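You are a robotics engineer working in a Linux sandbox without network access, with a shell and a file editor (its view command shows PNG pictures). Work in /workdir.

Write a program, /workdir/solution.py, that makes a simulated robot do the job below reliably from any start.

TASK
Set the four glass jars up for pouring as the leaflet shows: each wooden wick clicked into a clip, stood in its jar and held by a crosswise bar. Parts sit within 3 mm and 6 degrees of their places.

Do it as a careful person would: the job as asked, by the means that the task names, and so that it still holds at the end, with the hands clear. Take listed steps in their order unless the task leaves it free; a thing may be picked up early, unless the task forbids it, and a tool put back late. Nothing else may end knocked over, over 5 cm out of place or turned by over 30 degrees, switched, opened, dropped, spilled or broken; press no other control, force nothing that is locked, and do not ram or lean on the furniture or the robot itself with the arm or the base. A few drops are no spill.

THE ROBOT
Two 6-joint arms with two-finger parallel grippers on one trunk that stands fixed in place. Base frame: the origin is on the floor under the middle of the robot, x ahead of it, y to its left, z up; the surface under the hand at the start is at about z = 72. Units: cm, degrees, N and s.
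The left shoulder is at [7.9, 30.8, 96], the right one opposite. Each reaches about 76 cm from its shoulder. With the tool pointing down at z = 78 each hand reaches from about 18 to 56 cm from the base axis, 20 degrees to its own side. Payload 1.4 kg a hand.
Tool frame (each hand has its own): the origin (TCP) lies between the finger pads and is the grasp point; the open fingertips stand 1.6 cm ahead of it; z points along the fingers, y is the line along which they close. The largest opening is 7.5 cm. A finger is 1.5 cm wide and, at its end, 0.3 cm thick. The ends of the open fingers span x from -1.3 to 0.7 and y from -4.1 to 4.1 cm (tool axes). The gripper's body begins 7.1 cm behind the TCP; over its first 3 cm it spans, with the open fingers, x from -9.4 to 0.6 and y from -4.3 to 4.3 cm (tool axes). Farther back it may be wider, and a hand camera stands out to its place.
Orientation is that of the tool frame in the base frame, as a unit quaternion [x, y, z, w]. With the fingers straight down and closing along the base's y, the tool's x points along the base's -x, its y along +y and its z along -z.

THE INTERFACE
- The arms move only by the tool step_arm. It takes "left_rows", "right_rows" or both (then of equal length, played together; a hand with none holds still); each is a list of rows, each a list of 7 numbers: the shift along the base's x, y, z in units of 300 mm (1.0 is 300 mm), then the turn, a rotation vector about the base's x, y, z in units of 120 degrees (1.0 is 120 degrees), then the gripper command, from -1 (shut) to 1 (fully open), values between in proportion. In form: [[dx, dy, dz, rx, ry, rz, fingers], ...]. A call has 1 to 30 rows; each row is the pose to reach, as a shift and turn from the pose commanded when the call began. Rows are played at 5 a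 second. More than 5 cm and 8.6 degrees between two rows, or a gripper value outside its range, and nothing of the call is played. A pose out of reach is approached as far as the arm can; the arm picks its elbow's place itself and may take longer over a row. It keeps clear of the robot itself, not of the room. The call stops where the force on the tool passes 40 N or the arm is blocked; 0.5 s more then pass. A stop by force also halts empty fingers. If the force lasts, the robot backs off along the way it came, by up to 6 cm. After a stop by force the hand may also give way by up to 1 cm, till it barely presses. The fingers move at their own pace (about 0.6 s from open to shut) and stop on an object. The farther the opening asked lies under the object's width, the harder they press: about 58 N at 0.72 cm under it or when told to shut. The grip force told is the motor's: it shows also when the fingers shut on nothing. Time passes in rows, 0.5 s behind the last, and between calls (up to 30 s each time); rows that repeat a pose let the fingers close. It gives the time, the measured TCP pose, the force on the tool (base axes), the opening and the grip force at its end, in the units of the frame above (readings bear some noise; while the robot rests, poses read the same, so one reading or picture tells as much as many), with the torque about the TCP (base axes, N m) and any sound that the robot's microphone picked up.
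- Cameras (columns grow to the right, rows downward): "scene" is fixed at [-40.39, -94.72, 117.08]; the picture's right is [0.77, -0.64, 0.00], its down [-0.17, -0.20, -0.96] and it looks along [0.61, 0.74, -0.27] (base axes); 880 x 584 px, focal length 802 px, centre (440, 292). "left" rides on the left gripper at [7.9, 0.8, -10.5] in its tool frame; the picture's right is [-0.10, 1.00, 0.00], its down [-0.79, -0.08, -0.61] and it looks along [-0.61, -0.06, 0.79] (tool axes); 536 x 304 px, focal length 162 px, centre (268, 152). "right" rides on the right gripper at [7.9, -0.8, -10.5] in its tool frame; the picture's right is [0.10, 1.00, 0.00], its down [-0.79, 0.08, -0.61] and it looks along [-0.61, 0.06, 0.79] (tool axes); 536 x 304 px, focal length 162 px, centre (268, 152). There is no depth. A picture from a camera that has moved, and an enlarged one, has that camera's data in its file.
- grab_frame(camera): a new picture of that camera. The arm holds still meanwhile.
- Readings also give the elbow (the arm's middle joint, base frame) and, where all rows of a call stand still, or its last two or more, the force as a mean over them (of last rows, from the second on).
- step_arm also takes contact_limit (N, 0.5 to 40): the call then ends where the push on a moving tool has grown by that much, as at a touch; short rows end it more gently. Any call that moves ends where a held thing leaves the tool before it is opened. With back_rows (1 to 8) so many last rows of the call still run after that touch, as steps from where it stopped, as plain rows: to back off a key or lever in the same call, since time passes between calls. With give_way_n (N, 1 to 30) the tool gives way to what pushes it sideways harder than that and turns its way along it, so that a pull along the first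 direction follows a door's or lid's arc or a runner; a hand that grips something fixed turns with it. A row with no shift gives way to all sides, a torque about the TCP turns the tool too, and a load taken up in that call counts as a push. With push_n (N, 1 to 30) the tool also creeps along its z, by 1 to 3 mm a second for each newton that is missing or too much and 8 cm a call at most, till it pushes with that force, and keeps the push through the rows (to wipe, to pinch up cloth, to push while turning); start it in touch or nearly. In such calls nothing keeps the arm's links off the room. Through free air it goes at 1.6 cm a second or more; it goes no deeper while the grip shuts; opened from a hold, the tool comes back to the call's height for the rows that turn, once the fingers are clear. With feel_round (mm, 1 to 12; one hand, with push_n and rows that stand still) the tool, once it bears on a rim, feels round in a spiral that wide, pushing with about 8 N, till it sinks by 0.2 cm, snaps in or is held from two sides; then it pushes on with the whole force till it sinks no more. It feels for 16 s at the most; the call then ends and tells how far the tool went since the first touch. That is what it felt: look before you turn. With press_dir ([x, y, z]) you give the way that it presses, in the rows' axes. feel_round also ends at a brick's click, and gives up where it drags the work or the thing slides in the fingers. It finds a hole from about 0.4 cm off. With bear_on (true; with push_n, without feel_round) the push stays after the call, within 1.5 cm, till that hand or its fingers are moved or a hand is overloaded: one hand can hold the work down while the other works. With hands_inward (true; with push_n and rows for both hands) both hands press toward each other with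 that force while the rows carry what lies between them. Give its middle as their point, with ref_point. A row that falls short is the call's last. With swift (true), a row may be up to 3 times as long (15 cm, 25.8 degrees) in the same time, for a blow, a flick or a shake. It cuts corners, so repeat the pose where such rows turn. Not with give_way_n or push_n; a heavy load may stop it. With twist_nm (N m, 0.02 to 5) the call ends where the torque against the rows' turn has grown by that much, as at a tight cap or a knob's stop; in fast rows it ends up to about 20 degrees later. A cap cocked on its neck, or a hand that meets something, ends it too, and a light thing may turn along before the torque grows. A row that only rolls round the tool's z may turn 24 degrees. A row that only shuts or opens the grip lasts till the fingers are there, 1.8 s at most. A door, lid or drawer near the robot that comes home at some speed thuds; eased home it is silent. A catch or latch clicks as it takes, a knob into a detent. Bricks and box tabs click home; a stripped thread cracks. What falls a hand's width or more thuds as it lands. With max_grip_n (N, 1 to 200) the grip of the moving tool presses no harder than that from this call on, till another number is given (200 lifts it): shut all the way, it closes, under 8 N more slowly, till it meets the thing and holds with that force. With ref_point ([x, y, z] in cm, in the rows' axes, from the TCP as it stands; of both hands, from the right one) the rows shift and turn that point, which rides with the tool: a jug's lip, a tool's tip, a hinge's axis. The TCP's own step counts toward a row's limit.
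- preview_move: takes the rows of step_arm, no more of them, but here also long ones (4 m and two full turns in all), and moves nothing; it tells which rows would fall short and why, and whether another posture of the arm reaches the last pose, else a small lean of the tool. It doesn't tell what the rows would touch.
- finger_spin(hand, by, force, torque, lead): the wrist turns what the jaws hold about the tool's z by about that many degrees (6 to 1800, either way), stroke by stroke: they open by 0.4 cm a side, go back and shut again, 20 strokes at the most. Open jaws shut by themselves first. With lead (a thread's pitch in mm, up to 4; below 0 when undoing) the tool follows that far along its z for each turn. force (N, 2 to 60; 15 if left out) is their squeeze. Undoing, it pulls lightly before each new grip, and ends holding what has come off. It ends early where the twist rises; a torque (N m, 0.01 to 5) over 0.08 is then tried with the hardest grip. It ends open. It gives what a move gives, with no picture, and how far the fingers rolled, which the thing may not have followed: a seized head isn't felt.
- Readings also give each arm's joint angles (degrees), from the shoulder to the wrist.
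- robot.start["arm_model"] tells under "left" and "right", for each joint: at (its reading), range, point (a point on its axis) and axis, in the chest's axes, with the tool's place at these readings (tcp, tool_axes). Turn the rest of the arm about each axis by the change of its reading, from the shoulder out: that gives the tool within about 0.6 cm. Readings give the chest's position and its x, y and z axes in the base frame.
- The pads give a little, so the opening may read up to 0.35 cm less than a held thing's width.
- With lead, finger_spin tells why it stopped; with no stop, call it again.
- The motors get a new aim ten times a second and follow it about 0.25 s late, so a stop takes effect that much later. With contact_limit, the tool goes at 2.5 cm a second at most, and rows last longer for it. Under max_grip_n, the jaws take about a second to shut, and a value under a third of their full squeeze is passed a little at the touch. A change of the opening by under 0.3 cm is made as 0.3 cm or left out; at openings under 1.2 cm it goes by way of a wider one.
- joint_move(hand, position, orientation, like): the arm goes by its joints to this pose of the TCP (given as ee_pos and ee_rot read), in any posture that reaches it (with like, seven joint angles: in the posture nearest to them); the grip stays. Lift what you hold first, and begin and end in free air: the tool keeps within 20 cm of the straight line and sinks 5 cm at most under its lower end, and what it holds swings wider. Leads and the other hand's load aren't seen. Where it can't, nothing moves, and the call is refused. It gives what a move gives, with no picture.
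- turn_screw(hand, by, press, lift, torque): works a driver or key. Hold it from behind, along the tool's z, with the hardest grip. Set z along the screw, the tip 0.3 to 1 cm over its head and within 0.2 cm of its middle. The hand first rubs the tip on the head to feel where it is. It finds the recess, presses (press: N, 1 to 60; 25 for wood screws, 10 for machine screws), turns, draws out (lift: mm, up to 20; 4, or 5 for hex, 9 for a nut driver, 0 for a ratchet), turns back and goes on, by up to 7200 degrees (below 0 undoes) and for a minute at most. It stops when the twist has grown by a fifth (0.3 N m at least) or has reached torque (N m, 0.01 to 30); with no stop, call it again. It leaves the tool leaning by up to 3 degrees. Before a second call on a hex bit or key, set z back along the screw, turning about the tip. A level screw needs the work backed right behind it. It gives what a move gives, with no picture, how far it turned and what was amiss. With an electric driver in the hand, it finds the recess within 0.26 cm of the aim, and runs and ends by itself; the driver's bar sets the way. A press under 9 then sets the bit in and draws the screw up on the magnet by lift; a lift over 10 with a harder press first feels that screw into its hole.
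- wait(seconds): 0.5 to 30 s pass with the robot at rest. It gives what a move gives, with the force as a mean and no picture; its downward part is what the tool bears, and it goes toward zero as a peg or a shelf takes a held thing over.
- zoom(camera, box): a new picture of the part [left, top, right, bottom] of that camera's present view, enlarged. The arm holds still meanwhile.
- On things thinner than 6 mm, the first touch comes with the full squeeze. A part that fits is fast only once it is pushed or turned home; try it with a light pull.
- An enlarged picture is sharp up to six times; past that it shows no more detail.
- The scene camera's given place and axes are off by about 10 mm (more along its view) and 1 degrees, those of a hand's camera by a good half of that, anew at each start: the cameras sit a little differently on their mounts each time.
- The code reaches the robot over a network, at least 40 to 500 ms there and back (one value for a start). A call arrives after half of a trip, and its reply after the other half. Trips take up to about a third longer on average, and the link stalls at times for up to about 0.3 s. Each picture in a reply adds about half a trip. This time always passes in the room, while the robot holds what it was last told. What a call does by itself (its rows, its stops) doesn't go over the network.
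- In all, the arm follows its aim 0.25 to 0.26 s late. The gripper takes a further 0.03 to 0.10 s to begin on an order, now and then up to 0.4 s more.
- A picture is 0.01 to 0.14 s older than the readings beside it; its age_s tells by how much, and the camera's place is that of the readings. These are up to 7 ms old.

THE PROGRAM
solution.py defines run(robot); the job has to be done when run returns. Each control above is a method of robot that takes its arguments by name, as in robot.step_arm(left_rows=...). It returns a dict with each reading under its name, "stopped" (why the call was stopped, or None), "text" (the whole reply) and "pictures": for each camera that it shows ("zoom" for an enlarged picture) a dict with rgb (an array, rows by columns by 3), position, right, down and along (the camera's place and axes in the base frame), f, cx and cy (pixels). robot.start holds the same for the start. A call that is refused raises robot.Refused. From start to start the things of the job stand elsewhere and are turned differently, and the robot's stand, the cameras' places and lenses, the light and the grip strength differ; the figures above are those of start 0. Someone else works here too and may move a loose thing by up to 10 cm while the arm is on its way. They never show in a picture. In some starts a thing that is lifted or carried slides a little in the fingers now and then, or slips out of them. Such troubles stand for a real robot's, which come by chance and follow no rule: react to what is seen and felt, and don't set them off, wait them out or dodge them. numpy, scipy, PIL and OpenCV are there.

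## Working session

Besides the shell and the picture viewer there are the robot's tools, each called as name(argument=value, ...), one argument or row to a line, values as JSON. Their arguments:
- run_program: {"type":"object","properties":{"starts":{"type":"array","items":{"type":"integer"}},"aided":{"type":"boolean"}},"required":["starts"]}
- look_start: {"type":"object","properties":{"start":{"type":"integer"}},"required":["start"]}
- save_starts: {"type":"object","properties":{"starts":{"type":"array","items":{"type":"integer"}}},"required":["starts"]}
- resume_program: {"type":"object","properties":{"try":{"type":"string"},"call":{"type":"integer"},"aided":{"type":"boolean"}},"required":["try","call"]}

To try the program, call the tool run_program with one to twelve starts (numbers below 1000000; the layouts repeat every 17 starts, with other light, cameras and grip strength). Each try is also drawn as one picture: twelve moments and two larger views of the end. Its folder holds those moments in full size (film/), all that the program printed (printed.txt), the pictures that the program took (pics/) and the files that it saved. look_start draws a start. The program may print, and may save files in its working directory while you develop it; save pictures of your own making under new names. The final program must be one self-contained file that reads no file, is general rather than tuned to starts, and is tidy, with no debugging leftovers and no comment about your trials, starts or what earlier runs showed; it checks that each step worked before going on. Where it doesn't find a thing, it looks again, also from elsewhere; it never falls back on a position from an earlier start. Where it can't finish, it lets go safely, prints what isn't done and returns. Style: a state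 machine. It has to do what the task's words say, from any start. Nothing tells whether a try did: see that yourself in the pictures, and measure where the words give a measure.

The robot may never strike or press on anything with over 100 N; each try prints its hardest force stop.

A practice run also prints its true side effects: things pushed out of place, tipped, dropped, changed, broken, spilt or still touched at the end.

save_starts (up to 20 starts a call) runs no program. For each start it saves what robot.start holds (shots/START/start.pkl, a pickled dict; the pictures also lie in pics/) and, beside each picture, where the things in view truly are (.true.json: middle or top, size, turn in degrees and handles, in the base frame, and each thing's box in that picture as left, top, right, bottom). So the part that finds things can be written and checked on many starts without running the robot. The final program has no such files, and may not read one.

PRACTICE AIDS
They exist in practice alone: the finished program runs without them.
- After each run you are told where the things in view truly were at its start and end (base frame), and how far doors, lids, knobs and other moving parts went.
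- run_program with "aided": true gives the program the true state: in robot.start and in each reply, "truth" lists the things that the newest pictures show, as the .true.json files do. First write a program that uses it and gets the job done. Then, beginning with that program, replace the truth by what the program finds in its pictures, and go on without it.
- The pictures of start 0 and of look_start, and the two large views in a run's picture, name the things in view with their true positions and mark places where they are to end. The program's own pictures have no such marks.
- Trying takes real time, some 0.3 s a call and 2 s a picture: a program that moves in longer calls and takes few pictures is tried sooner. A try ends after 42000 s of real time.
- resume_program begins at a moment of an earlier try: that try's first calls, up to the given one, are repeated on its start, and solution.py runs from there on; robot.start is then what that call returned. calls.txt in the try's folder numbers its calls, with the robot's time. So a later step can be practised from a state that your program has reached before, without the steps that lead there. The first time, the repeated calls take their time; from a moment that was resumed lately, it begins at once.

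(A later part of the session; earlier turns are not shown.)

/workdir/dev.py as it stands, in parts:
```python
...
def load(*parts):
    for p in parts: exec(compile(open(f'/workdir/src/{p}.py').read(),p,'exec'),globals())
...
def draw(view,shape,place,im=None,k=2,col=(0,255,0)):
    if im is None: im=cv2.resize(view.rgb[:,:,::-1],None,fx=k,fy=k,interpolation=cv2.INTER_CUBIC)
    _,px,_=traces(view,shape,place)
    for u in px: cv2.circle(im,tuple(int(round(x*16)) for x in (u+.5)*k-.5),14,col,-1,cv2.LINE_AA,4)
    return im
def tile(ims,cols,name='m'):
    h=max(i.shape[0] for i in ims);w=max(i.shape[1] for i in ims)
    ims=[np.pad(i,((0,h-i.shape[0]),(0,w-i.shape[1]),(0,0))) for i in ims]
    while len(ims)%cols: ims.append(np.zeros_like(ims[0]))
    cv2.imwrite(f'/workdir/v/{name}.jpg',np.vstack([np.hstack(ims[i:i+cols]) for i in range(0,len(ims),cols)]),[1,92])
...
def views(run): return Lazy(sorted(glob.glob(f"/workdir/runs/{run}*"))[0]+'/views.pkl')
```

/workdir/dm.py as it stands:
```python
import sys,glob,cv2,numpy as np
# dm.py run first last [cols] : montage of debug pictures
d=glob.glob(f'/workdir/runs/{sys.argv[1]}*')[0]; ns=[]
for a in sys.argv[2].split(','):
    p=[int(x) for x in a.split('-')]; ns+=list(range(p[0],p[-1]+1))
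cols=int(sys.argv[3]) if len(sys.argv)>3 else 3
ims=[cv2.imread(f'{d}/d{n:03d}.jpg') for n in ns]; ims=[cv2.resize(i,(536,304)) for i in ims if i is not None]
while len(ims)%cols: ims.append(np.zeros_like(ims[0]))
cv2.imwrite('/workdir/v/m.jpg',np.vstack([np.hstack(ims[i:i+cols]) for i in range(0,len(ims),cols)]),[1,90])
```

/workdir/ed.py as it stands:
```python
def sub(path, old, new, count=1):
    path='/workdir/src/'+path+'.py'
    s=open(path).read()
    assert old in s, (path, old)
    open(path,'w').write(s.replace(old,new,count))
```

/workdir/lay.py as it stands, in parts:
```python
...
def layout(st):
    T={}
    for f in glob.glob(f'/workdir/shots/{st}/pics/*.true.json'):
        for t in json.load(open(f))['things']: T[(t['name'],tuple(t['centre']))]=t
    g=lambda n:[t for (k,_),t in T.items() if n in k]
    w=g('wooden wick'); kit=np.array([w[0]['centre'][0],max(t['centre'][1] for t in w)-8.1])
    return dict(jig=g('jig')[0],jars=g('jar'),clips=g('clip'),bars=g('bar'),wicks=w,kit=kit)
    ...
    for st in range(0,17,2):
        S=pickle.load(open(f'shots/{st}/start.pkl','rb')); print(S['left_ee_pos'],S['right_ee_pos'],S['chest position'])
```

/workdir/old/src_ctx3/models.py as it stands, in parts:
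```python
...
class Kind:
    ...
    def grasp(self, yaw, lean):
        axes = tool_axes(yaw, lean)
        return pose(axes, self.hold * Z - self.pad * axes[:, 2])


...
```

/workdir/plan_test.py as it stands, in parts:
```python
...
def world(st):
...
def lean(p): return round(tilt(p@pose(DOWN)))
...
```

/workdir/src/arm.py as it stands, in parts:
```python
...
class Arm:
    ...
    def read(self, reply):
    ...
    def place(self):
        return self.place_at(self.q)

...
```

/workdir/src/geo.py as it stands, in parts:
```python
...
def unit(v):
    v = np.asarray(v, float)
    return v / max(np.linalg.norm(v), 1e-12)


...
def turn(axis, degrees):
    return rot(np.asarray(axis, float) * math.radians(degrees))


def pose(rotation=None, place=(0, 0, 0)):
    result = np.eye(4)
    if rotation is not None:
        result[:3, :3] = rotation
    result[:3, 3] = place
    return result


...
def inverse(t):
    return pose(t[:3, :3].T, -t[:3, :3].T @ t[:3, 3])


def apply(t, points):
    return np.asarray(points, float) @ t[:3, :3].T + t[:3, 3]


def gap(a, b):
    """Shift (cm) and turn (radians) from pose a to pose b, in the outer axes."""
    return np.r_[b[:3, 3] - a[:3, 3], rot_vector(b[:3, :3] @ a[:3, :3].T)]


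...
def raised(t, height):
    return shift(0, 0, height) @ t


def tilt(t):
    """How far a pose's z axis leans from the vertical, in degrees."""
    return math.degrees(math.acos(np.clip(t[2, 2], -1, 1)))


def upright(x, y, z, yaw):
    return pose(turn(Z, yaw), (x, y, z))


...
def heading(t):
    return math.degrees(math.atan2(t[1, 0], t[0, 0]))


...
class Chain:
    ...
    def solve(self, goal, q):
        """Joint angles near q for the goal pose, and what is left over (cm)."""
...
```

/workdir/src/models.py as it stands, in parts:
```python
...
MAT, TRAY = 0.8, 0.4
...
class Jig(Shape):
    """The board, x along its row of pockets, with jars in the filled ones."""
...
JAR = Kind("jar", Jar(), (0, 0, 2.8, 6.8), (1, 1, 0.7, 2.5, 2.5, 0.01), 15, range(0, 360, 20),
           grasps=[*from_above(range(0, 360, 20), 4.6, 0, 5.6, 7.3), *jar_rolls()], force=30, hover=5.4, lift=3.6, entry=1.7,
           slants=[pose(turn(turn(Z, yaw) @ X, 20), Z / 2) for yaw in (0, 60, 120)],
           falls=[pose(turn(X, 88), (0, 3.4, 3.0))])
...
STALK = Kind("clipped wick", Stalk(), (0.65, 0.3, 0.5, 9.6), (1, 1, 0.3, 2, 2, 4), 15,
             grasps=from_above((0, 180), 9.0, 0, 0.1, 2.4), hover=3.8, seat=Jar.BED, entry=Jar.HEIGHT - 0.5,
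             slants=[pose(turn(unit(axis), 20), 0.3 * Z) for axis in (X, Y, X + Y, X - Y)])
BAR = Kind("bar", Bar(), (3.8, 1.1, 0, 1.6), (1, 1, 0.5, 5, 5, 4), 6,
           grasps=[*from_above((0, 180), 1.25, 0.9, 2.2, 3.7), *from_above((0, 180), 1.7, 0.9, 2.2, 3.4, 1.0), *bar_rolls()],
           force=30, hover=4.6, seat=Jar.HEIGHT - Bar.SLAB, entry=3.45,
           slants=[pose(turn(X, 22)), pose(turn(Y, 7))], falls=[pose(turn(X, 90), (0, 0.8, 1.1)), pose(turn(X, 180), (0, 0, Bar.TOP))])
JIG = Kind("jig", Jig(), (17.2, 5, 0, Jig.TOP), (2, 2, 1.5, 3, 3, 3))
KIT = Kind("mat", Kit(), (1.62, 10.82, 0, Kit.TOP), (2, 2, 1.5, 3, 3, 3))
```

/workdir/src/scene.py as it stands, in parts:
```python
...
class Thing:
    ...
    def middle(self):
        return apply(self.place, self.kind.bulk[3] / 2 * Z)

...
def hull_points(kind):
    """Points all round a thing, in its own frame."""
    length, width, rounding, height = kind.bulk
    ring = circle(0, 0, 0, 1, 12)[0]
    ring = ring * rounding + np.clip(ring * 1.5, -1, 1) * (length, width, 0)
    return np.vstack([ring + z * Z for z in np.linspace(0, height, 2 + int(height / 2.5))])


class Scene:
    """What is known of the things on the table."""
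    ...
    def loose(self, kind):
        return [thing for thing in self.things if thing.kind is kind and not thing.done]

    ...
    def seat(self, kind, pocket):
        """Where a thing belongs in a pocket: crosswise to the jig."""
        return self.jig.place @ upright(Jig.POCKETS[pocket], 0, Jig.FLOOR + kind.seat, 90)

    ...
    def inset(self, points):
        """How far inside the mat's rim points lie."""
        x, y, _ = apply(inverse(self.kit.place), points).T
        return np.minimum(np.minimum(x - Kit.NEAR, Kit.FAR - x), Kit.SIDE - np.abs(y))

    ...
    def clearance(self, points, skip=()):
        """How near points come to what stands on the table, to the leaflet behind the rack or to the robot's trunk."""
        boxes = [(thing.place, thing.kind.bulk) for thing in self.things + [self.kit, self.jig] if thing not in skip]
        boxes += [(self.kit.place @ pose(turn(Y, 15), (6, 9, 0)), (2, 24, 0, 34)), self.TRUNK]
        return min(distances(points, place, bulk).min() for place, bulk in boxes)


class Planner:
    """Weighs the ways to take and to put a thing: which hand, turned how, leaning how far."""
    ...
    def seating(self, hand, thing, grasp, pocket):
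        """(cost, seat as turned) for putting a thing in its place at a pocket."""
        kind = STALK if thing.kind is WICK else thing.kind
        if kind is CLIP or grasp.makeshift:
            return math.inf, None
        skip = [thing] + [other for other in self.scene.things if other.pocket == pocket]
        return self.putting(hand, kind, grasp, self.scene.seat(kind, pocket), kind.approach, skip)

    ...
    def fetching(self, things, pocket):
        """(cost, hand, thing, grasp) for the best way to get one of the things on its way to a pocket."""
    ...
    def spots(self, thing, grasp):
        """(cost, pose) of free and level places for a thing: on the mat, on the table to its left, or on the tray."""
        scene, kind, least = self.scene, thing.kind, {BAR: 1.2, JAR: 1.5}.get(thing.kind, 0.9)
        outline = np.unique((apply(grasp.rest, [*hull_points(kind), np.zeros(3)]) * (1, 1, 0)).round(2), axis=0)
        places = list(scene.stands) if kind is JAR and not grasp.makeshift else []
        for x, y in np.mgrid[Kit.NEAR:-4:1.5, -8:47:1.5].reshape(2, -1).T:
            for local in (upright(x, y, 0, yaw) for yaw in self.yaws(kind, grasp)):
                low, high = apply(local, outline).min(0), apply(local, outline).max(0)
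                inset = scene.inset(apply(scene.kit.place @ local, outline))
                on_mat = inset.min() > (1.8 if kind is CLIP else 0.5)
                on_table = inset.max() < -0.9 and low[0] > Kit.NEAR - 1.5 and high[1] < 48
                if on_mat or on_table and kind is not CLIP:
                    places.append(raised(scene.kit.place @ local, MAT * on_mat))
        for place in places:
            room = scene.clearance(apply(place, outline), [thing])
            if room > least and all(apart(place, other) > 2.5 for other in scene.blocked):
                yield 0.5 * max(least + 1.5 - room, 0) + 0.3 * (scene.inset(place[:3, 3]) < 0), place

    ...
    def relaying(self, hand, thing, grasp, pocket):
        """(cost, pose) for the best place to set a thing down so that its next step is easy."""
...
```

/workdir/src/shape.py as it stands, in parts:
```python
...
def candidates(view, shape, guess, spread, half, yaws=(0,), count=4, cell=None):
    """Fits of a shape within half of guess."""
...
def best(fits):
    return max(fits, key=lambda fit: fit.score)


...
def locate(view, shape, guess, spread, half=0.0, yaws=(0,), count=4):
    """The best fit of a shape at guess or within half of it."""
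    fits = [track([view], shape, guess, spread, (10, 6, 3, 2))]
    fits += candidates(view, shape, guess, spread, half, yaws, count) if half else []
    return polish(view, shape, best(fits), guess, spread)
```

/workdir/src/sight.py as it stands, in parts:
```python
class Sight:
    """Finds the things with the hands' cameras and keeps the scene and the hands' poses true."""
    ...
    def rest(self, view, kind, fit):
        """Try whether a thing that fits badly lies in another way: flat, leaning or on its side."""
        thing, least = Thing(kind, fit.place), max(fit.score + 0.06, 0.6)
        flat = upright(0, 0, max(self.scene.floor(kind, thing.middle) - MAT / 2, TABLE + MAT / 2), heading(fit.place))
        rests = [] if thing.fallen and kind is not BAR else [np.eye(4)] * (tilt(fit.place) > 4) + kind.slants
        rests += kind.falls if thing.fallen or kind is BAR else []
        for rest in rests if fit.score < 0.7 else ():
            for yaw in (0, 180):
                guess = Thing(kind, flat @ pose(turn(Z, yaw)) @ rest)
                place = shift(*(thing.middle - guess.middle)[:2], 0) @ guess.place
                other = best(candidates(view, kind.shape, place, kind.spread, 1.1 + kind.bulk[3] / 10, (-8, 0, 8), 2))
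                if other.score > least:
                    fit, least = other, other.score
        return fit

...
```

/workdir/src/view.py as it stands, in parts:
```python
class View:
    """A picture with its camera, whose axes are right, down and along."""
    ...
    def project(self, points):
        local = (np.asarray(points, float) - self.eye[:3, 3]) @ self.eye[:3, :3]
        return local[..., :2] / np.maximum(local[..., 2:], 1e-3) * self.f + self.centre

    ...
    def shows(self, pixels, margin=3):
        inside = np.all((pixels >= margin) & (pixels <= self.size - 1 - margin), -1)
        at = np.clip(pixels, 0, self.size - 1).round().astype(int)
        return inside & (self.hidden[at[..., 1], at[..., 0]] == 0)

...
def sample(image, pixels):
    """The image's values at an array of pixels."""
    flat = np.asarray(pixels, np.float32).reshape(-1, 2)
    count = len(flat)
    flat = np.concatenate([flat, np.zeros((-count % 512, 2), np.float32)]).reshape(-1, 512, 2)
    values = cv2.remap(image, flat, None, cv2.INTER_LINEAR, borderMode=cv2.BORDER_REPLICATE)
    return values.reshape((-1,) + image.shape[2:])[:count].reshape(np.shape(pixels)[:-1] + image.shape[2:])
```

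```bash
cd /workdir && sed -n 813,840p runs/030_start54/dbg.txt | cut -c1-260; python3 dm.py 030_start54 277,278,279,280,281,283,284,286,296 3
```

```text
[274 c534] travel left [ 37.27  24.73  86.1   -0.3  -12.89  -1.67] height 87.6 q [ 10.  11. 120.  34.  92.   7.]
[274 c535]   miss [ 0.07  0.31 -0.18  0.26 -0.29  0.11] [ 1.  1.  1. -1.  1.  1.] [-0.07 -0.12 -0.09] [ 2.  -0.2 -0.1]
[275 c536] anchor left jig 0.72 332 [-0.    0.19  0.01  0.09 -0.02  0.03] fix [ 0.02  0.21 -0.12  2.56 -0.19  1.49]
[276 c537] load bar 0.81 85 [ 0.   -0.01 -0.02 -0.18 -0.2  -0.17] in hand [ 0.1   0.01 -0.11  0.28  0.8   0.13] width 2.11
[276 c538]   miss [-0.08  0.05  0.05 -0.23  0.05  0.02] [ 1.  1.  1. -1.  1.  1.] [ 0.06  0.05 -0.04] [ 0.4  0.2 -1.6]
[277 c539] anchor left jig 0.72 324 [0.05 0.07 0.01 0.05 0.18 0.14] fix [ 0.02  0.4  -0.12  2.56 -0.09  1.5 ]
[277 c539] steer 0.15 [0.04 0.14]
[277 c540]   trim [0.04 0.14] [0.26 0.  ] [ 0.05 -0.01  0.02  0.01 -0.1  -0.08] -1.24
[278 c541] anchor left jig 0.72 324 [ 0.02  0.   -0.    0.05 -0.05  0.06] fix [ 0.07  0.47 -0.11  2.74 -0.04  1.64]
[278 c541] steer 0.1 [0.04 0.1 ]
[278 c542]   miss [-0.2  -0.16  0.3  -0.28  0.03  0.03] [ 1.  1.  1. -1.  0.  0.] [-0.03  0.13 -0.03] [ 0.6 -0.5 -0.9]
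[279 c543] anchor left jig 0.72 292 [-0.05 -0.06 -0.04  0.09 -0.14 -0.13] fix [ 0.09  0.47 -0.11  2.7   0.04  1.69]
[279 c543] steer 0.26 [-0.24  0.1 ]
[279 c544]   trim [-0.24  0.1 ] [ 0.09 -0.59] [ 0.03 -0.01 -0.01 -0.31  0.09  0.07] -1.38
[279 c545]   trim [-0.1   0.08] [ 0.11 -0.27] [-0.02  0.    0.03 -0.27  0.02 -0.01] -1.38
[279 c546]   trim [0.   0.08] [ 0.14 -0.  ] [ 0.01  0.01 -0.01 -0.01 -0.    0.  ] -1.38
[279 c547]   trim [0.01 0.07] [ 0.13 -0.  ] [ 0.11  0.01 -0.01 -0.01  0.   -0.  ] -1.38
[280 c548] anchor left jig 0.73 291 [ 0.03  0.03  0.03 -0.04  0.16  0.02] fix [ 0.04  0.41 -0.15  2.57  0.11  1.53]
[280 c548] steer 0.05 [0.01 0.05]
[280 c549] entered [-0.23  0.02  0.13  0.31  0.75  0.01]
[280 c550] REPLY step_arm stopped in row 5 (left hand): the force on the tool passed its limit at 40 N (the readings are from after the stop); the commanded pose is now the measured one ['stops so far: 1, the hardest at 40 N', 'stopped in row 5 (left hand): th
[280 c550] TROUBLE the left arm stopped in row 5 (left hand): the force on the tool passed its limit at 40 N (the readings are from after the stop); the commanded pose is now the measured one
[280 c550] == recover 668.1
[280 c551] REPLY step_arm None ['stops so far: 1, the hardest at 40 N'] ["left joints allow a turn about the tool's z of", 'stops so far']
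[280 c552] REPLY step_arm None ['stops so far: 1, the hardest at 40 N'] ["left joints allow a turn about the tool's z of", 'stops so far']
[280 c552]   miss [ 0.13 -0.15  0.04  0.1   0.   -0.04] [ 0. -1. -1.  1.  0.  0.] [-0.05 -0.06  0.06] [ 1.9 -0.1 -0.9]
[281 c553] load bar 0.82 85 [-0.08 -0.01  0.27 -0.02  1.99  1.13] in hand [ 0.12  0.01 -0.39  0.14  2.8  -0.97] width 2.15
[281 c553] == resume 671.7
```

View /workdir/v/m.jpg

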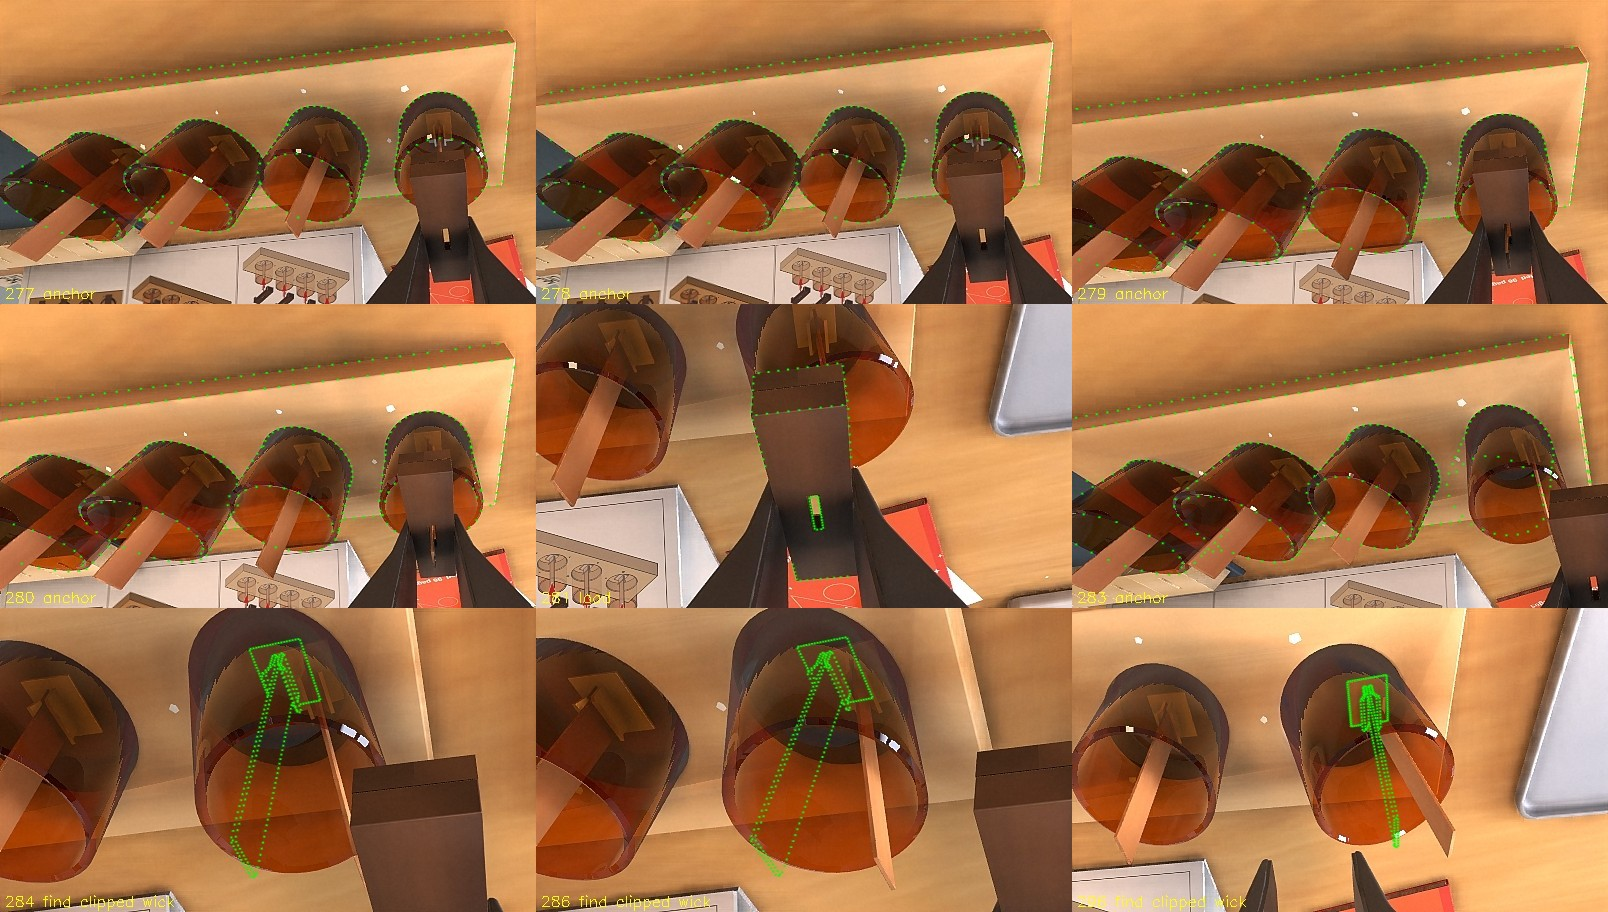

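```bash
cd /workdir && cat > t_stalk.py <<'EOF'
from dev import *
import time
V=views('030_start54'); ims=[]
jig=V[283][2][0][1]
sc=Scene(); sc.jig=Thing(JIG,jig); sc.kit=Thing(KIT,upright(50,-15,72,0)); S=Sight(sc)
for n in (284,286,296,298):
    view,name,items=V[n]; place=sc.seat(STALK,0)
    fit=locate(view,STALK.shape,place,STALK.spread,2.5,(-5,0,5))
    im=draw(view,STALK.shape,fit.place,k=1,col=(0,0,255))
    for angles,spread in (((20,),(1,1,.3,2,2,4)),((10,20,30),(1,1,.3,2,2,4)),((12,24),(1,1,.5,5,5,6)),((10,20,30),(1,1,.5,5,5,6))):
        t=time.time()
        K=replace(STALK,spread=spread,slants=[pose(turn(unit(axis), a), 0.3 * Z) for axis in (X, Y, X + Y, X - Y) for a in angles])
        fs=[]
        for rest in K.slants:
            for yaw in (0,180):
                g=Thing(K,place@pose(turn(Z,yaw))@rest)
                fs.append(best(candidates(view,K.shape,g.place,K.spread,2.2,(-8,0,8),2)))
        f=best(fs)
        print(n,angles,spread,'%.1fs'%(time.time()-t),round(fit.score,2),np.sort([x.score for x in fs])[-4:],f.place[:3,3],round(tilt(f.place)),heading(f.place))
    draw(view,STALK.shape,f.place,im,1)
    fj=locate(view,Jig.JAR,sc.seat(JAR,0),JAR.spread,0.6); print('  jar',fj.score,gap(sc.seat(JAR,0),fj.place)[:3],tilt(fj.place))
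    fj=locate(view,Jig.JAR,sc.seat(JAR,0),(1,1,.7,6,6,.01),2.5); print('  jar',fj.score,gap(sc.seat(JAR,0),fj.place)[:3],tilt(fj.place))
    draw(view,Jig.JAR,fj.place,im,1,(255,255,0))
    ims.append(im)
tile(ims,2)
EOF
python3 t_stalk.py; grep -A25 "at the end\|At the end" runs/030_start54/*.txt | head -5; ls runs/030_start54 | grep -v jpg
```

```text
284 (20,) (1, 1, 0.3, 2, 2, 4) 0.5s 0.32 [0.32 0.4  0.41 0.53] [37.24 25.89 73.9 ] 19 176.81042651963185
284 (10, 20, 30) (1, 1, 0.3, 2, 2, 4) 1.6s 0.32 [0.4  0.41 0.47 0.53] [37.24 25.89 73.9 ] 19 176.81042651963185
284 (12, 24) (1, 1, 0.5, 5, 5, 6) 1.1s 0.32 [0.39 0.44 0.52 0.66] [37.35 25.92 73.96] 13 179.99574337232144
284 (10, 20, 30) (1, 1, 0.5, 5, 5, 6) 1.6s 0.32 [0.4  0.45 0.49 0.54] [37.23 25.9  73.94] 19 176.92647691148372
  jar 0.4652721257039477 [0.69 0.27 0.28] 0.7896918586990006
  jar 0.5390832477958836 [ 0.89 -0.19 -0.1 ] 4.666217920608593
286 (20,) (1, 1, 0.3, 2, 2, 4) 0.6s 0.28 [0.32 0.35 0.36 0.41] [37.25 25.85 73.86] 20 176.18522764826704
286 (10, 20, 30) (1, 1, 0.3, 2, 2, 4) 1.6s 0.28 [0.36 0.38 0.4  0.41] [37.25 25.85 73.86] 20 176.18522764826704
286 (12, 24) (1, 1, 0.5, 5, 5, 6) 1.1s 0.28 [0.37 0.42 0.43 0.66] [37.3  25.94 74.04] 13 179.8391775844497
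286 (10, 20, 30) (1, 1, 0.5, 5, 5, 6) 1.7s 0.28 [0.36 0.38 0.41 0.42] [37.24 25.86 73.88] 20 175.99986297512018
  jar 0.417161047769096 [0.27 0.58 0.46] 2.1897512075619487
  jar 0.4728615930757588 [ 0.6  -0.23  0.02] 6.090147028638275
296 (20,) (1, 1, 0.3, 2, 2, 4) 0.6s 0.39 [0.37 0.38 0.44 0.53] [37.28 25.9  73.94] 18 177.8393116516869
296 (10, 20, 30) (1, 1, 0.3, 2, 2, 4) 1.6s 0.39 [0.44 0.5  0.53 0.64] [37.45 25.96 73.8 ] 11 179.80964182186673
296 (12, 24) (1, 1, 0.5, 5, 5, 6) 1.1s 0.39 [0.39 0.5  0.66 0.69] [37.37 25.94 73.94] 12 179.4665876243214
296 (10, 20, 30) (1, 1, 0.5, 5, 5, 6) 1.6s 0.39 [0.46 0.51 0.67 0.71] [37.31 25.92 74.03] 13 179.51031353859753
  jar 0.5049785453234243 [ 1.05  0.66 -0.36] 2.539601492950922
  jar 0.5990403608606791 [0.62 0.08 0.31] 6.167996671022346
298 (20,) (1, 1, 0.3, 2, 2, 4) 0.4s 0.41 [0.38 0.39 0.41 0.5 ] [37.27 25.91 74.17] 20 179.21015189977444
298 (10, 20, 30) (1, 1, 0.3, 2, 2, 4) 1.4s 0.41 [0.41 0.45 0.5  0.55] [37.38 25.94 73.9 ] 11 178.5130661487552
298 (12, 24) (1, 1, 0.5, 5, 5, 6) 0.9s 0.41 [0.4  0.49 0.55 0.58] [37.36 25.93 73.96] 12 178.94574934144472
298 (10, 20, 30) (1, 1, 0.5, 5, 5, 6) 1.3s 0.41 [0.42 0.45 0.55 0.6 ] [37.37 25.94 73.91] 12 179.2099984605584
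  jar 0.5044694395176299 [0.6  0.42 0.32] 2.533886703100143
  jar 0.5412526304060479 [ 1.14  0.51 -0.14] 5.691063658101058
calls.txt
dbg.txt
film
film.png
pics
printed.txt
solution.py
views.pkl
```

View /workdir/v/m.jpg

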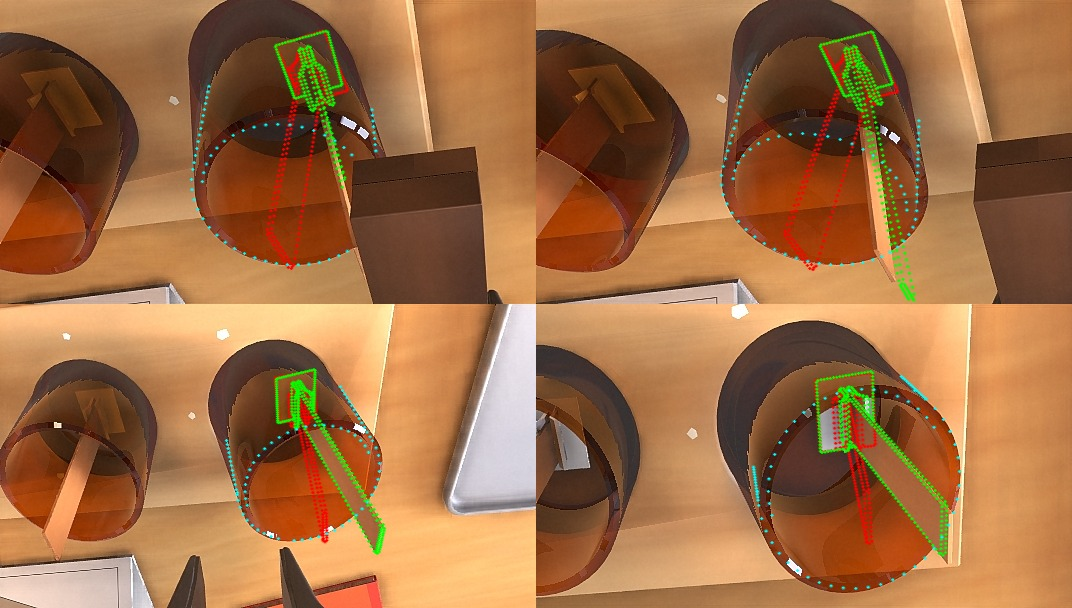

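```bash
cd /workdir && python3 - <<'EOF'
from ed import sub
sub('models','''slants=[pose(turn(unit(axis), 20), 0.3 * Z) for axis in (X, Y, X + Y, X - Y)])''','''slants=[pose(turn(unit(axis), angle), 0.3 * Z) for axis in (X, Y, X + Y, X - Y) for angle in (13, 21, 29)])''')
sub('models','''slants=[pose(turn(turn(Z, yaw) @ X, 20), Z / 2) for yaw in (0, 60, 120)],''','''slants=[pose(turn(turn(Z, yaw) @ X, angle), Z / 2) for yaw in (0, 60, 120) for angle in (8, 20)],''')
sub('sight','''        for rest in rests if fit.score < 0.7 else ():
''','''        spread = np.maximum(kind.spread, (0, 0, 0.5, 5, 5, 0))
        for rest in rests if fit.score < 0.7 else ():
''')
sub('sight','candidates(view, kind.shape, place, kind.spread, 1.1 +','candidates(view, kind.shape, place, spread, 1.1 +')
EOF
cat > lie_test.py <<'EOF'
from plan_test import *
rng=np.random.default_rng(int(sys.argv[1])); N=int(sys.argv[2])
for it in range(N):
    st=int(rng.integers(17)); sc,hands=world(st); P=Planner(sc,hands); t0=time.time()
    jars=sc.loose(JAR); k=int(rng.integers(4))
    for j,p in zip(jars[:k],(3,2,1)): j.place=sc.seat(JAR,p); j.pocket=p; j.done=True
    th=jars[k]; pocket=3-k; home=th.place[:3,3].copy(); sc.things.remove(th)
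    while True:
        s=rng.random(); c=home*(1-s)+sc.seat(JAR,pocket)[:3,3]*s+np.r_[rng.normal(0,3.5,2),0]
        th.place=upright(c[0],c[1],72,rng.uniform(0,360))@pose(turn(X,90),(0,3.4,2.8))
        if sc.clearance(apply(th.place,hull_points(JAR)))>0.05: break
    sc.things.append(th); out=['st%d k%d at %s dir %d:'%(st,k,c[:2].round(),math.degrees(math.atan2(th.place[1,2],th.place[0,2])))]
    for rep in range(5):
        c,h,_,g=P.fetching([th],pocket)
        if h is None: out.append('NOGRASP'); break
        sc.things.remove(th)
        c3,p=P.seating(h,th,g,pocket)
        s='%s%s lean%d c%.1f'%(h.side[0].upper(),'lay' if g.lays else 'right' if g.makeshift else 'take',lean(th.place@g.tool),c)
        if c3<3.5: out.append(s+' seat%.1f'%c3); break
        c4,p=P.relaying(h,th,g,pocket)
        if c3<c4+3: out.append(s+' seat%.1f'%c3); break
        if p is None: out.append(s+' NOSPOT'); break
        q=np.degrees(h.solve(p@g.tool)[0]).round()
        th.place=p@inverse(g.release)@g.rest; sc.things.append(th)
        out.append(s+' ~%.1f %s%s |'%(c4,th.middle[:2].round(),q if g.makeshift and not g.lays else ''))
    else: out.append('LOOP')
    print('%.0fs'%(time.time()-t0),*out,flush=True)
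EOF
(timeout 560 python3 lie_test.py 1 20 > /tmp/l1.txt 2>&1 &) ; timeout 560 python3 lie_test.py 2 20 > /tmp/l2.txt 2>&1; sleep 5; cat /tmp/l1.txt /tmp/l2.txt
```

```text
0s st8 k2 at [51. 41.] dir 28: NOGRASP
5s st7 k3 at [53. 41.] dir 55: Llay lean15 c10.3 ~1.2 [36. 18.] | Rright lean42 c3.7 ~0.6 [36.  6.][ 69.  70.  69.  51. 137. -77.] | Ltake lean20 c0.9 seat0.0
4s st15 k0 at [42.  1.] dir 104: Lright lean42 c4.3 ~0.6 [41. 15.][ 44.  65.  81.  59. 133. -56.] | Ltake lean20 c0.5 seat0.0
4s st15 k1 at [48. 47.] dir 134: Lright lean42 c4.4 ~0.7 [41. 15.][ 44.  65.  81.  59. 133. -56.] | Ltake lean20 c0.5 seat0.0
6s st7 k3 at [52. 35.] dir 100: Lright lean42 c3.6 ~0.5 [36.  4.][ 62.  66.  78.  58. 134. -59.] | Ltake lean20 c1.0 seat0.0
1s st14 k1 at [43. 35.] dir -134: Lright lean32 c5.6 NOSPOT
5s st5 k1 at [43. 52.] dir 171: Lright lean42 c4.5 ~0.7 [36. 13.][ 51.  63.  85.  61. 129. -48.] | Ltake lean12 c0.9 seat0.1
0s st8 k2 at [54. 29.] dir 92: NOGRASP
5s st4 k3 at [49. 39.] dir -36: Llay lean0 c9.8 ~1.3 [35. 16.] | Rright lean42 c3.7 ~0.9 [35.  6.][ 70.  69.  69.  52. 137. -76.] | Ltake lean20 c0.8 seat0.0
0s st1 k3 at [51. 30.] dir -177: NOGRASP
4s st13 k1 at [41. 37.] dir 12: Llay lean0 c10.4 ~1.3 [40. 20.] | Rright lean42 c4.1 ~1.4 [40.  6.][ 65.  73.  60.  52. 138. -83.] | Ltake lean20 c0.4 seat0.0
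6s st8 k2 at [53. 32.] dir -83: Llay lean0 c10.7 ~1.4 [36. 12.] | Lright lean42 c4.7 ~0.5 [36.  3.][ 63.  69.  72.  62. 133. -58.] | Ltake lean20 c0.8 seat0.0
3s st13 k1 at [41. 34.] dir 49: Lright lean20 c5.7 ~0.5 [40. 12.][ 40.  41. 108.  31. 140.  91.] | Ltake lean20 c0.6 seat0.0
4s st11 k3 at [49. 46.] dir 126: Lright lean42 c3.9 ~1.2 [29. 11.][ 62.  62.  90.  65. 124. -37.] | Ltake lean3 c1.6 seat0.1
4s st4 k1 at [40. 33.] dir 115: Lright lean42 c4.5 ~0.8 [35.  6.][ 54.  39. 114.  20. 138.  81.] | Ltake lean20 c0.5 seat0.0
0s st10 k0 at [56. 11.] dir 77: NOGRASP
1s st16 k0 at [41. 30.] dir -159: Lright lean20 c5.9 ~0.8 [41. 35.][-31.  53. 108.  33.  41.  73.] | Ltake lean12 c1.2 seat0.0
4s st15 k3 at [54. 48.] dir 142: Lright lean42 c3.8 ~0.6 [41. 15.][ 44.  65.  81.  59. 133. -56.] | Ltake lean20 c0.8 seat0.0
3s st16 k3 at [55. 53.] dir -30: Llay lean30 c11.3 ~1.4 [41. 35.] | Lright lean42 c3.7 ~0.7 [41. 35.][-23.  39. 114.  31.  42. -95.] | Ltake lean12 c0.5 seat0.0
1s st14 k1 at [44. 35.] dir -96: Lright lean32 c4.9 NOSPOT
3s st6 k1 at [46. 40.] dir 106: Lright lean42 c4.8 ~0.6 [37. 10.][ 56.  58.  95.  43. 136. -67.] | Ltake lean20 c0.6 seat0.0
5s st10 k3 at [45. 32.] dir -132: Lright lean32 c4.5 ~0.5 [36.  2.][ 61.  67.  73.  61. 132. -60.] | Ltake lean20 c0.9 seat0.0
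5s st10 k2 at [50. 34.] dir 151: Lright lean20 c5.9 ~0.5 [36.  4.][ 61.  66.  78.  59. 136. -60.] | Ltake lean20 c0.6 seat0.0
3s st8 k0 at [41. 52.] dir 87: Lright lean20 c6.7 ~0.4 [37. -3.][ 39.  42. 112. -10.  53. -39.] | Ltake lean20 c0.5 seat0.0
0s st2 k0 at [38. 41.] dir -148: NOGRASP
3s st9 k1 at [31. 31.] dir 76: Lright lean42 c4.7 ~4.8 [31. 24.][  -7.   27.  138.   24.   43. -101.] | Rtake lean35 c1.5 seat0.0
0s st16 k0 at [41. 52.] dir -136: NOGRASP
4s st6 k1 at [47. 39.] dir -23: Llay lean0 c9.8 ~1.1 [37.  8.] | Rright lean42 c3.7 ~0.6 [36.  7.][ 69.  72.  64.  54. 137. -77.] | Ltake lean20 c0.7 seat0.0
1s st16 k3 at [50. 52.] dir -160: Lright lean42 c4.0 ~0.7 [41. 35.][-30.  64.  84.  62.  50.  49.] | Ltake lean12 c0.5 seat0.0
4s st12 k2 at [41. 53.] dir -102: Lright lean32 c4.7 ~1.3 [32. 40.][-42.  57.  98.  60.  58.  37.] | Ltake lean3 c1.5 seat0.0
5s st7 k3 at [50. 37.] dir 174: Lright lean42 c4.1 ~0.5 [36.  4.][ 62.  66.  78.  58. 134. -59.] | Ltake lean20 c1.0 seat0.0
0s st1 k2 at [59. 34.] dir -123: Lright lean32 c4.7 NOSPOT
2s st2 k0 at [39. 44.] dir -132: Lright lean20 c7.4 ~0.6 [35. -5.][ 68.  67.  75.  48. 139. -78.] | Rtake lean20 c0.5 seat0.0
3s st8 k1 at [41. 37.] dir -59: Lright lean20 c6.6 ~0.4 [37. -3.][ 39.  42. 112. -10.  53. -39.] | Ltake lean20 c0.7 seat0.0
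0s st1 k1 at [58. 10.] dir 62: NOGRASP
5s st5 k2 at [50. 55.] dir -148: Lright lean42 c4.2 ~0.7 [36. 13.][ 51.  63.  85.  61. 129. -48.] | Ltake lean12 c1.1 seat0.0
4s st6 k2 at [45. 43.] dir 163: Lright lean32 c4.4 ~0.6 [37. 13.][ 49.  62.  84.  60. 129. -52.] | Ltake lean12 c0.8 seat0.0
0s st1 k0 at [47. 44.] dir -110: Lright lean20 c7.1 NOSPOT
4s st12 k0 at [35. 61.] dir 116: Lright lean20 c6.2 ~3.3 [32. 39.][ -35.   33.  126.   38.   42. -112.] | Ltake lean3 c2.0 seat0.0
```

```bash
cd /workdir && cat > t_sp.py <<'EOF'
from plan_test import *
for st in range(17):
    sc,hands=world(st); P=Planner(sc,hands); th=sc.loose(JAR)[0]
    g=[g for g in JAR.grasps if g.makeshift][0]; l=[g for g in JAR.grasps if g.lays][0]
    s=list(P.spots(th,g)); s2=list(P.spots(th,l))
    a=np.array([p[:2,3] for c,p in s]) if s else np.zeros((1,2))
    print(st,'kit',sc.kit.place[:2,3].round(1),'jig',sc.jig.place[:2,3].round(1),round(heading(sc.jig.place)),len(s),len(s2),a.min(0),a.max(0),'jars',[t.place[:2,3].round().tolist() for t in sc.loose(JAR)])
EOF
python3 t_sp.py
```

```text
0 kit [ 49.  -19.4] jig [44.3 13.1] -95 57 158 [30.95 -0.4 ] [35.45 25.1 ] jars [[37.0, 49.0], [37.0, 39.0], [46.0, 39.0], [46.0, 49.0]]
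1 kit [ 59.  -24.4] jig [48.8  9.6] -88 0 0 [0. 0.] [0. 0.] jars [[47.0, 44.0], [47.0, 34.0], [55.0, 35.0], [56.0, 44.0]]
2 kit [ 53.1 -23.7] jig [44.2  8.1] -81 14 10 [35.05 -7.7 ] [36.55  5.8 ] jars [[42.0, 44.0], [42.0, 34.0], [49.0, 35.0], [51.0, 44.0]]
3 kit [ 44.  -19.4] jig [36.9 12.2] -91 38 36 [25.95 -3.4 ] [27.45 25.1 ] jars [[32.0, 49.0], [32.0, 39.0], [41.0, 41.0], [41.0, 49.0]]
4 kit [ 53.1 -23.8] jig [45.7  9.1] -96 24 21 [35.05 -3.3 ] [36.55 20.7 ] jars [[43.0, 43.0], [42.0, 34.0], [51.0, 34.0], [51.0, 44.0]]
5 kit [54.  -4.4] jig [48.7 27.9] -90 60 152 [35.95 11.6 ] [38.95 40.1 ] jars [[42.0, 64.0], [43.0, 55.0], [51.0, 54.0], [51.0, 64.0]]
6 kit [54.  -9.4] jig [43.5 24.9] -61 30 69 [35.95  6.6 ] [49.45 35.1 ] jars [[42.0, 59.0], [42.0, 49.0], [51.0, 49.0], [51.0, 59.0]]
7 kit [ 54.  -19.4] jig [49.4 11.1] -90 55 156 [35.95 -1.9 ] [38.95 25.1 ] jars [[42.0, 49.0], [43.0, 41.0], [51.0, 39.0], [51.0, 49.0]]
8 kit [ 54.  -19.4] jig [46.3 14.7] -82 30 39 [35.95 -3.4 ] [38.95 20.6 ] jars [[42.0, 48.0], [42.0, 39.0], [51.0, 40.0], [49.0, 47.0]]
9 kit [ 49.  -14.4] jig [39.9 16.9] -98 7 6 [30.95 21.1 ] [30.95 30.1 ] jars [[37.0, 54.0], [37.0, 44.0], [46.0, 44.0], [46.0, 54.0]]
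10 kit [ 54.  -24.4] jig [47.1  8.1] -89 35 34 [35.95 -5.4 ] [37.45 20.1 ] jars [[42.0, 44.0], [42.0, 34.0], [51.0, 34.0], [51.0, 44.0]]
11 kit [ 47.2 -14.1] jig [41.3 17. ] -83 49 103 [29.15  1.9 ] [33.65 30.4 ] jars [[37.0, 54.0], [37.0, 44.0], [46.0, 44.0], [46.0, 54.0]]
12 kit [49.  -4.4] jig [40.2 26.2] -106 16 20 [30.95 28.1 ] [33.95 40.1 ] jars [[37.0, 64.0], [37.0, 54.0], [46.0, 54.0], [46.0, 64.0]]
13 kit [ 57.6 -24.6] jig [49.6  7.6] -104 18 22 [39.55  6.4 ] [42.55 19.9 ] jars [[47.0, 44.0], [47.0, 34.0], [56.0, 34.0], [56.0, 44.0]]
14 kit [ 59.  -24.4] jig [48.7  9.4] -97 0 0 [0. 0.] [0. 0.] jars [[47.0, 44.0], [47.0, 34.0], [56.0, 34.0], [56.0, 44.0]]
15 kit [ 59.  -14.4] jig [51.6 19.2] -92 26 24 [40.95  1.6 ] [42.45 30.1 ] jars [[47.0, 54.0], [47.0, 44.0], [56.0, 44.0], [56.0, 54.0]]
16 kit [59.  -9.4] jig [49.3 21.3] -100 6 4 [40.95 27.6 ] [40.95 35.1 ] jars [[47.0, 59.0], [47.0, 49.0], [56.0, 49.0], [56.0, 59.0]]
```

```bash
cd /workdir && cat > t_edge.py <<'EOF'
from dev import *
from lay import layout
ims=[]
for st in (1,14,16,9,2,3):
    S=pickle.load(open(f'shots/{st}/start.pkl','rb')); l=layout(st)
    v=View(S['pictures']['left']); v2=View(S['pictures']['right'])
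    xs=np.arange(10,70,.2); ys=np.arange(70,-40,-.2)
    g=np.stack(np.broadcast_arrays(xs[::-1,None],ys[None,:],72.0),-1)
    a,b=[sample(w.rgb,w.project(g))*w.shows(w.project(g),0)[...,None] for w in (v,v2)]
    im=np.where((g[...,1:2]>5),a,b).astype(np.uint8)[:,:,::-1].copy()
    for d,c in ((-19.55,(0,255,0)),(-23,(0,0,255)),(-26,(255,0,0))):
        r=int((70-l['kit'][0]-d)/.2); im[r,::4]=c
    cv2.putText(im,str(st),(5,20),0,.6,(0,255,255),2); ims.append(im)
tile(ims,3)
EOF
python3 t_edge.py
```

```text
(no output)
```

View /workdir/v/m.jpg

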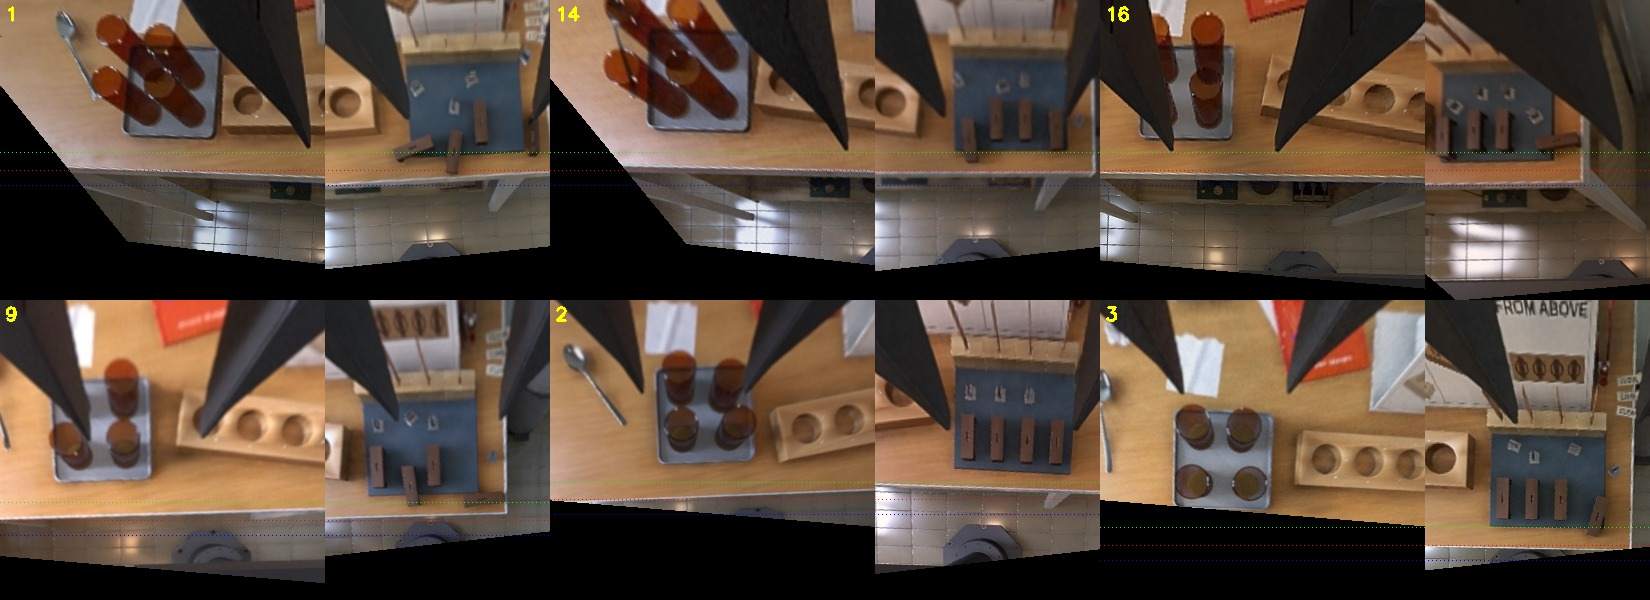

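```bash
cd /workdir && python3 - <<'EOF'
from ed import sub
sub('scene','''        scene, kind, least = self.scene, thing.kind, {BAR: 1.2, JAR: 1.5}.get(thing.kind, 0.9)
''','''        scene, kind, least = self.scene, thing.kind, 1.1 if thing.kind in (BAR, JAR) else 0.9
''')
sub('scene','''        places = list(scene.stands) if kind is JAR and not grasp.makeshift else []
''','''        places = [(2.0 * grasp.makeshift, place) for place in scene.stands if kind is JAR and not grasp.lays]
''')
sub('scene','''                    places.append(raised(scene.kit.place @ local, MAT * on_mat))
        for place in places:
''','''                    places.append((0.3 * on_table, raised(scene.kit.place @ local, MAT * on_mat)))
        for cost, place in places:
''')
sub('scene','''yield 0.5 * max(least + 1.5 - room, 0) + 0.3 * (scene.inset(place[:3, 3]) < 0), place''','''yield cost + 0.5 * max(least + 1.6 - room, 0), place''')
s=open('lie_test.py').read()
s=s.replace("jars=sc.loose(JAR); k=int(rng.integers(4))","jars=sorted(sc.loose(JAR),key=lambda t:t.place[1,3]); k=int(rng.integers(4)); sc.stands=[j.place for j in jars[:k+1]]").replace("st=int(rng.integers(17));","st=int(rng.choice([1,14,16,9,2,13]));")
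open('lie_test.py','w').write(s)
EOF
(timeout 560 python3 plan_test.py > /tmp/l1.txt 2>&1 &) ; timeout 560 python3 lie_test.py 2 24 > /tmp/l2.txt 2>&1; sleep 100; cat /tmp/l2.txt; grep -c . /tmp/l1.txt; grep "FAIL\|LOOP\|NOSPOT\|ROLL\|TIDY\|Error" /tmp/l1.txt
```

```text
3s st13 k1 at [58. 32.] dir 154: Lright lean42 c4.7 ~0.6 [40. 14.][ 47.  65.  80.  61. 132. -53.] | Ltake lean20 c0.6 seat0.0
1s st16 k3 at [58. 57.] dir -174: Lright lean42 c4.2 ~0.6 [41. 35.][-30.  64.  84.  62.  50.  49.] | Ltake lean12 c0.5 seat0.0
2s st2 k1 at [51. 29.] dir 127: Lright lean32 c4.8 ~0.6 [35. -6.][ 69.  68.  69.  51. 135. -78.] | Ltake lean20 c0.6 seat0.0
0s st1 k0 at [46. 30.] dir -167: NOGRASP
1s st1 k0 at [45. 32.] dir 68: Llay lean0 c10.9 NOSPOT
2s st2 k1 at [58. 35.] dir -172: Lright lean42 c4.7 ~0.6 [35. -6.][ 70.  71.  67.  54. 137. -75.] | Ltake lean20 c0.6 seat0.0
2s st2 k0 at [39. 29.] dir 135: Lright lean20 c6.4 ~0.6 [35. -5.][ 68.  67.  75.  48. 139. -78.] | Rtake lean20 c0.5 seat0.0
3s st16 k2 at [49. 45.] dir -34: Llay lean0 c9.9 ~1.2 [41. 35.] | Lright lean42 c3.7 ~0.6 [41. 35.][-23.  39. 114.  31.  42. -95.] | Ltake lean12 c0.7 seat0.0
2s st14 k2 at [49. 39.] dir -74: Lright lean32 c5.0 ~2.0 [56. 34.][ -4.  43. 108. -17.  94.   4.] | Ltake lean20 c0.9 seat0.0
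4s st2 k2 at [49. 35.] dir -2: Llay lean30 c12.0 ~3.1 [35.  3.] | Rright lean42 c3.9 ~0.5 [35. -3.][ 63.  67.  76.  61. 133. -57.] | Ltake lean20 c0.7 seat0.0
0s st13 k1 at [55. 37.] dir -28: NOGRASP
1s st14 k0 at [43. 32.] dir -148: Lright lean20 c6.0 ~4.3 [41. 20.][-5. 62. 87. 57. 46. 54.] | Ltake lean20 c1.2 seat0.1
3s st9 k1 at [46. 46.] dir -157: Lright lean42 c6.0 ~2.5 [31. 30.][-31.  50. 119.  41.  51.  48.] | Ltake lean3 c2.5 seat0.1
1s st16 k2 at [46. 46.] dir 169: Lright lean42 c4.4 ~0.6 [41. 35.][-30.  64.  84.  62.  50.  49.] | Ltake lean12 c0.7 seat0.0
3s st13 k2 at [46. 28.] dir -170: Lright lean32 c5.0 ~0.5 [40. 12.][ 47.  64.  79.  62. 130. -54.] | Ltake lean20 c0.5 seat0.0
4s st9 k0 at [31. 31.] dir 79: Lright lean42 c4.4 ~3.4 [37. 44.][-41.  35. 120.  26.  42. -91.] | Ltake lean12 c1.7 seat0.0
4s st9 k3 at [49. 46.] dir -129: Lright lean32 c4.5 ~2.3 [31. 30.][-24.  53. 108.  55.  59.  36.] | Ltake lean3 c2.1 seat0.0
2s st2 k1 at [43. 31.] dir -136: Lright lean32 c5.6 ~0.6 [35. -6.][ 69.  68.  69.  51. 135. -78.] | Ltake lean20 c0.6 seat0.0
3s st16 k1 at [62. 45.] dir 19: Llay lean30 c11.6 ~1.2 [41. 35.] | Lright lean42 c3.9 ~0.6 [41. 35.][-23.  39. 114.  31.  42. -95.] | Ltake lean12 c0.9 seat0.1
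3s st16 k1 at [54. 45.] dir -4: Llay lean15 c10.9 ~1.2 [41. 35.] | Lright lean42 c3.9 ~0.6 [41. 35.][-23.  39. 114.  31.  42. -95.] | Ltake lean12 c0.9 seat0.1
2s st16 k0 at [38. 40.] dir 73: Lright lean32 c5.0 ~0.6 [41. 35.][-21.  37. 115.  29.  44. -92.] | Ltake lean12 c1.2 seat0.0
3s st16 k0 at [45. 51.] dir 72: Llay lean0 c10.5 ~1.2 [41. 35.] | Lright lean42 c4.2 ~0.6 [41. 35.][-23.  39. 114.  31.  42. -95.] | Ltake lean12 c1.2 seat0.0
0s st16 k3 at [53. 64.] dir -76: NOGRASP
3s st13 k1 at [54. 33.] dir 116: Lright lean20 c5.8 ~0.6 [40. 14.][ 45.  64.  82.  61. 134. -53.] | Ltake lean20 c0.6 seat0.0
0
```

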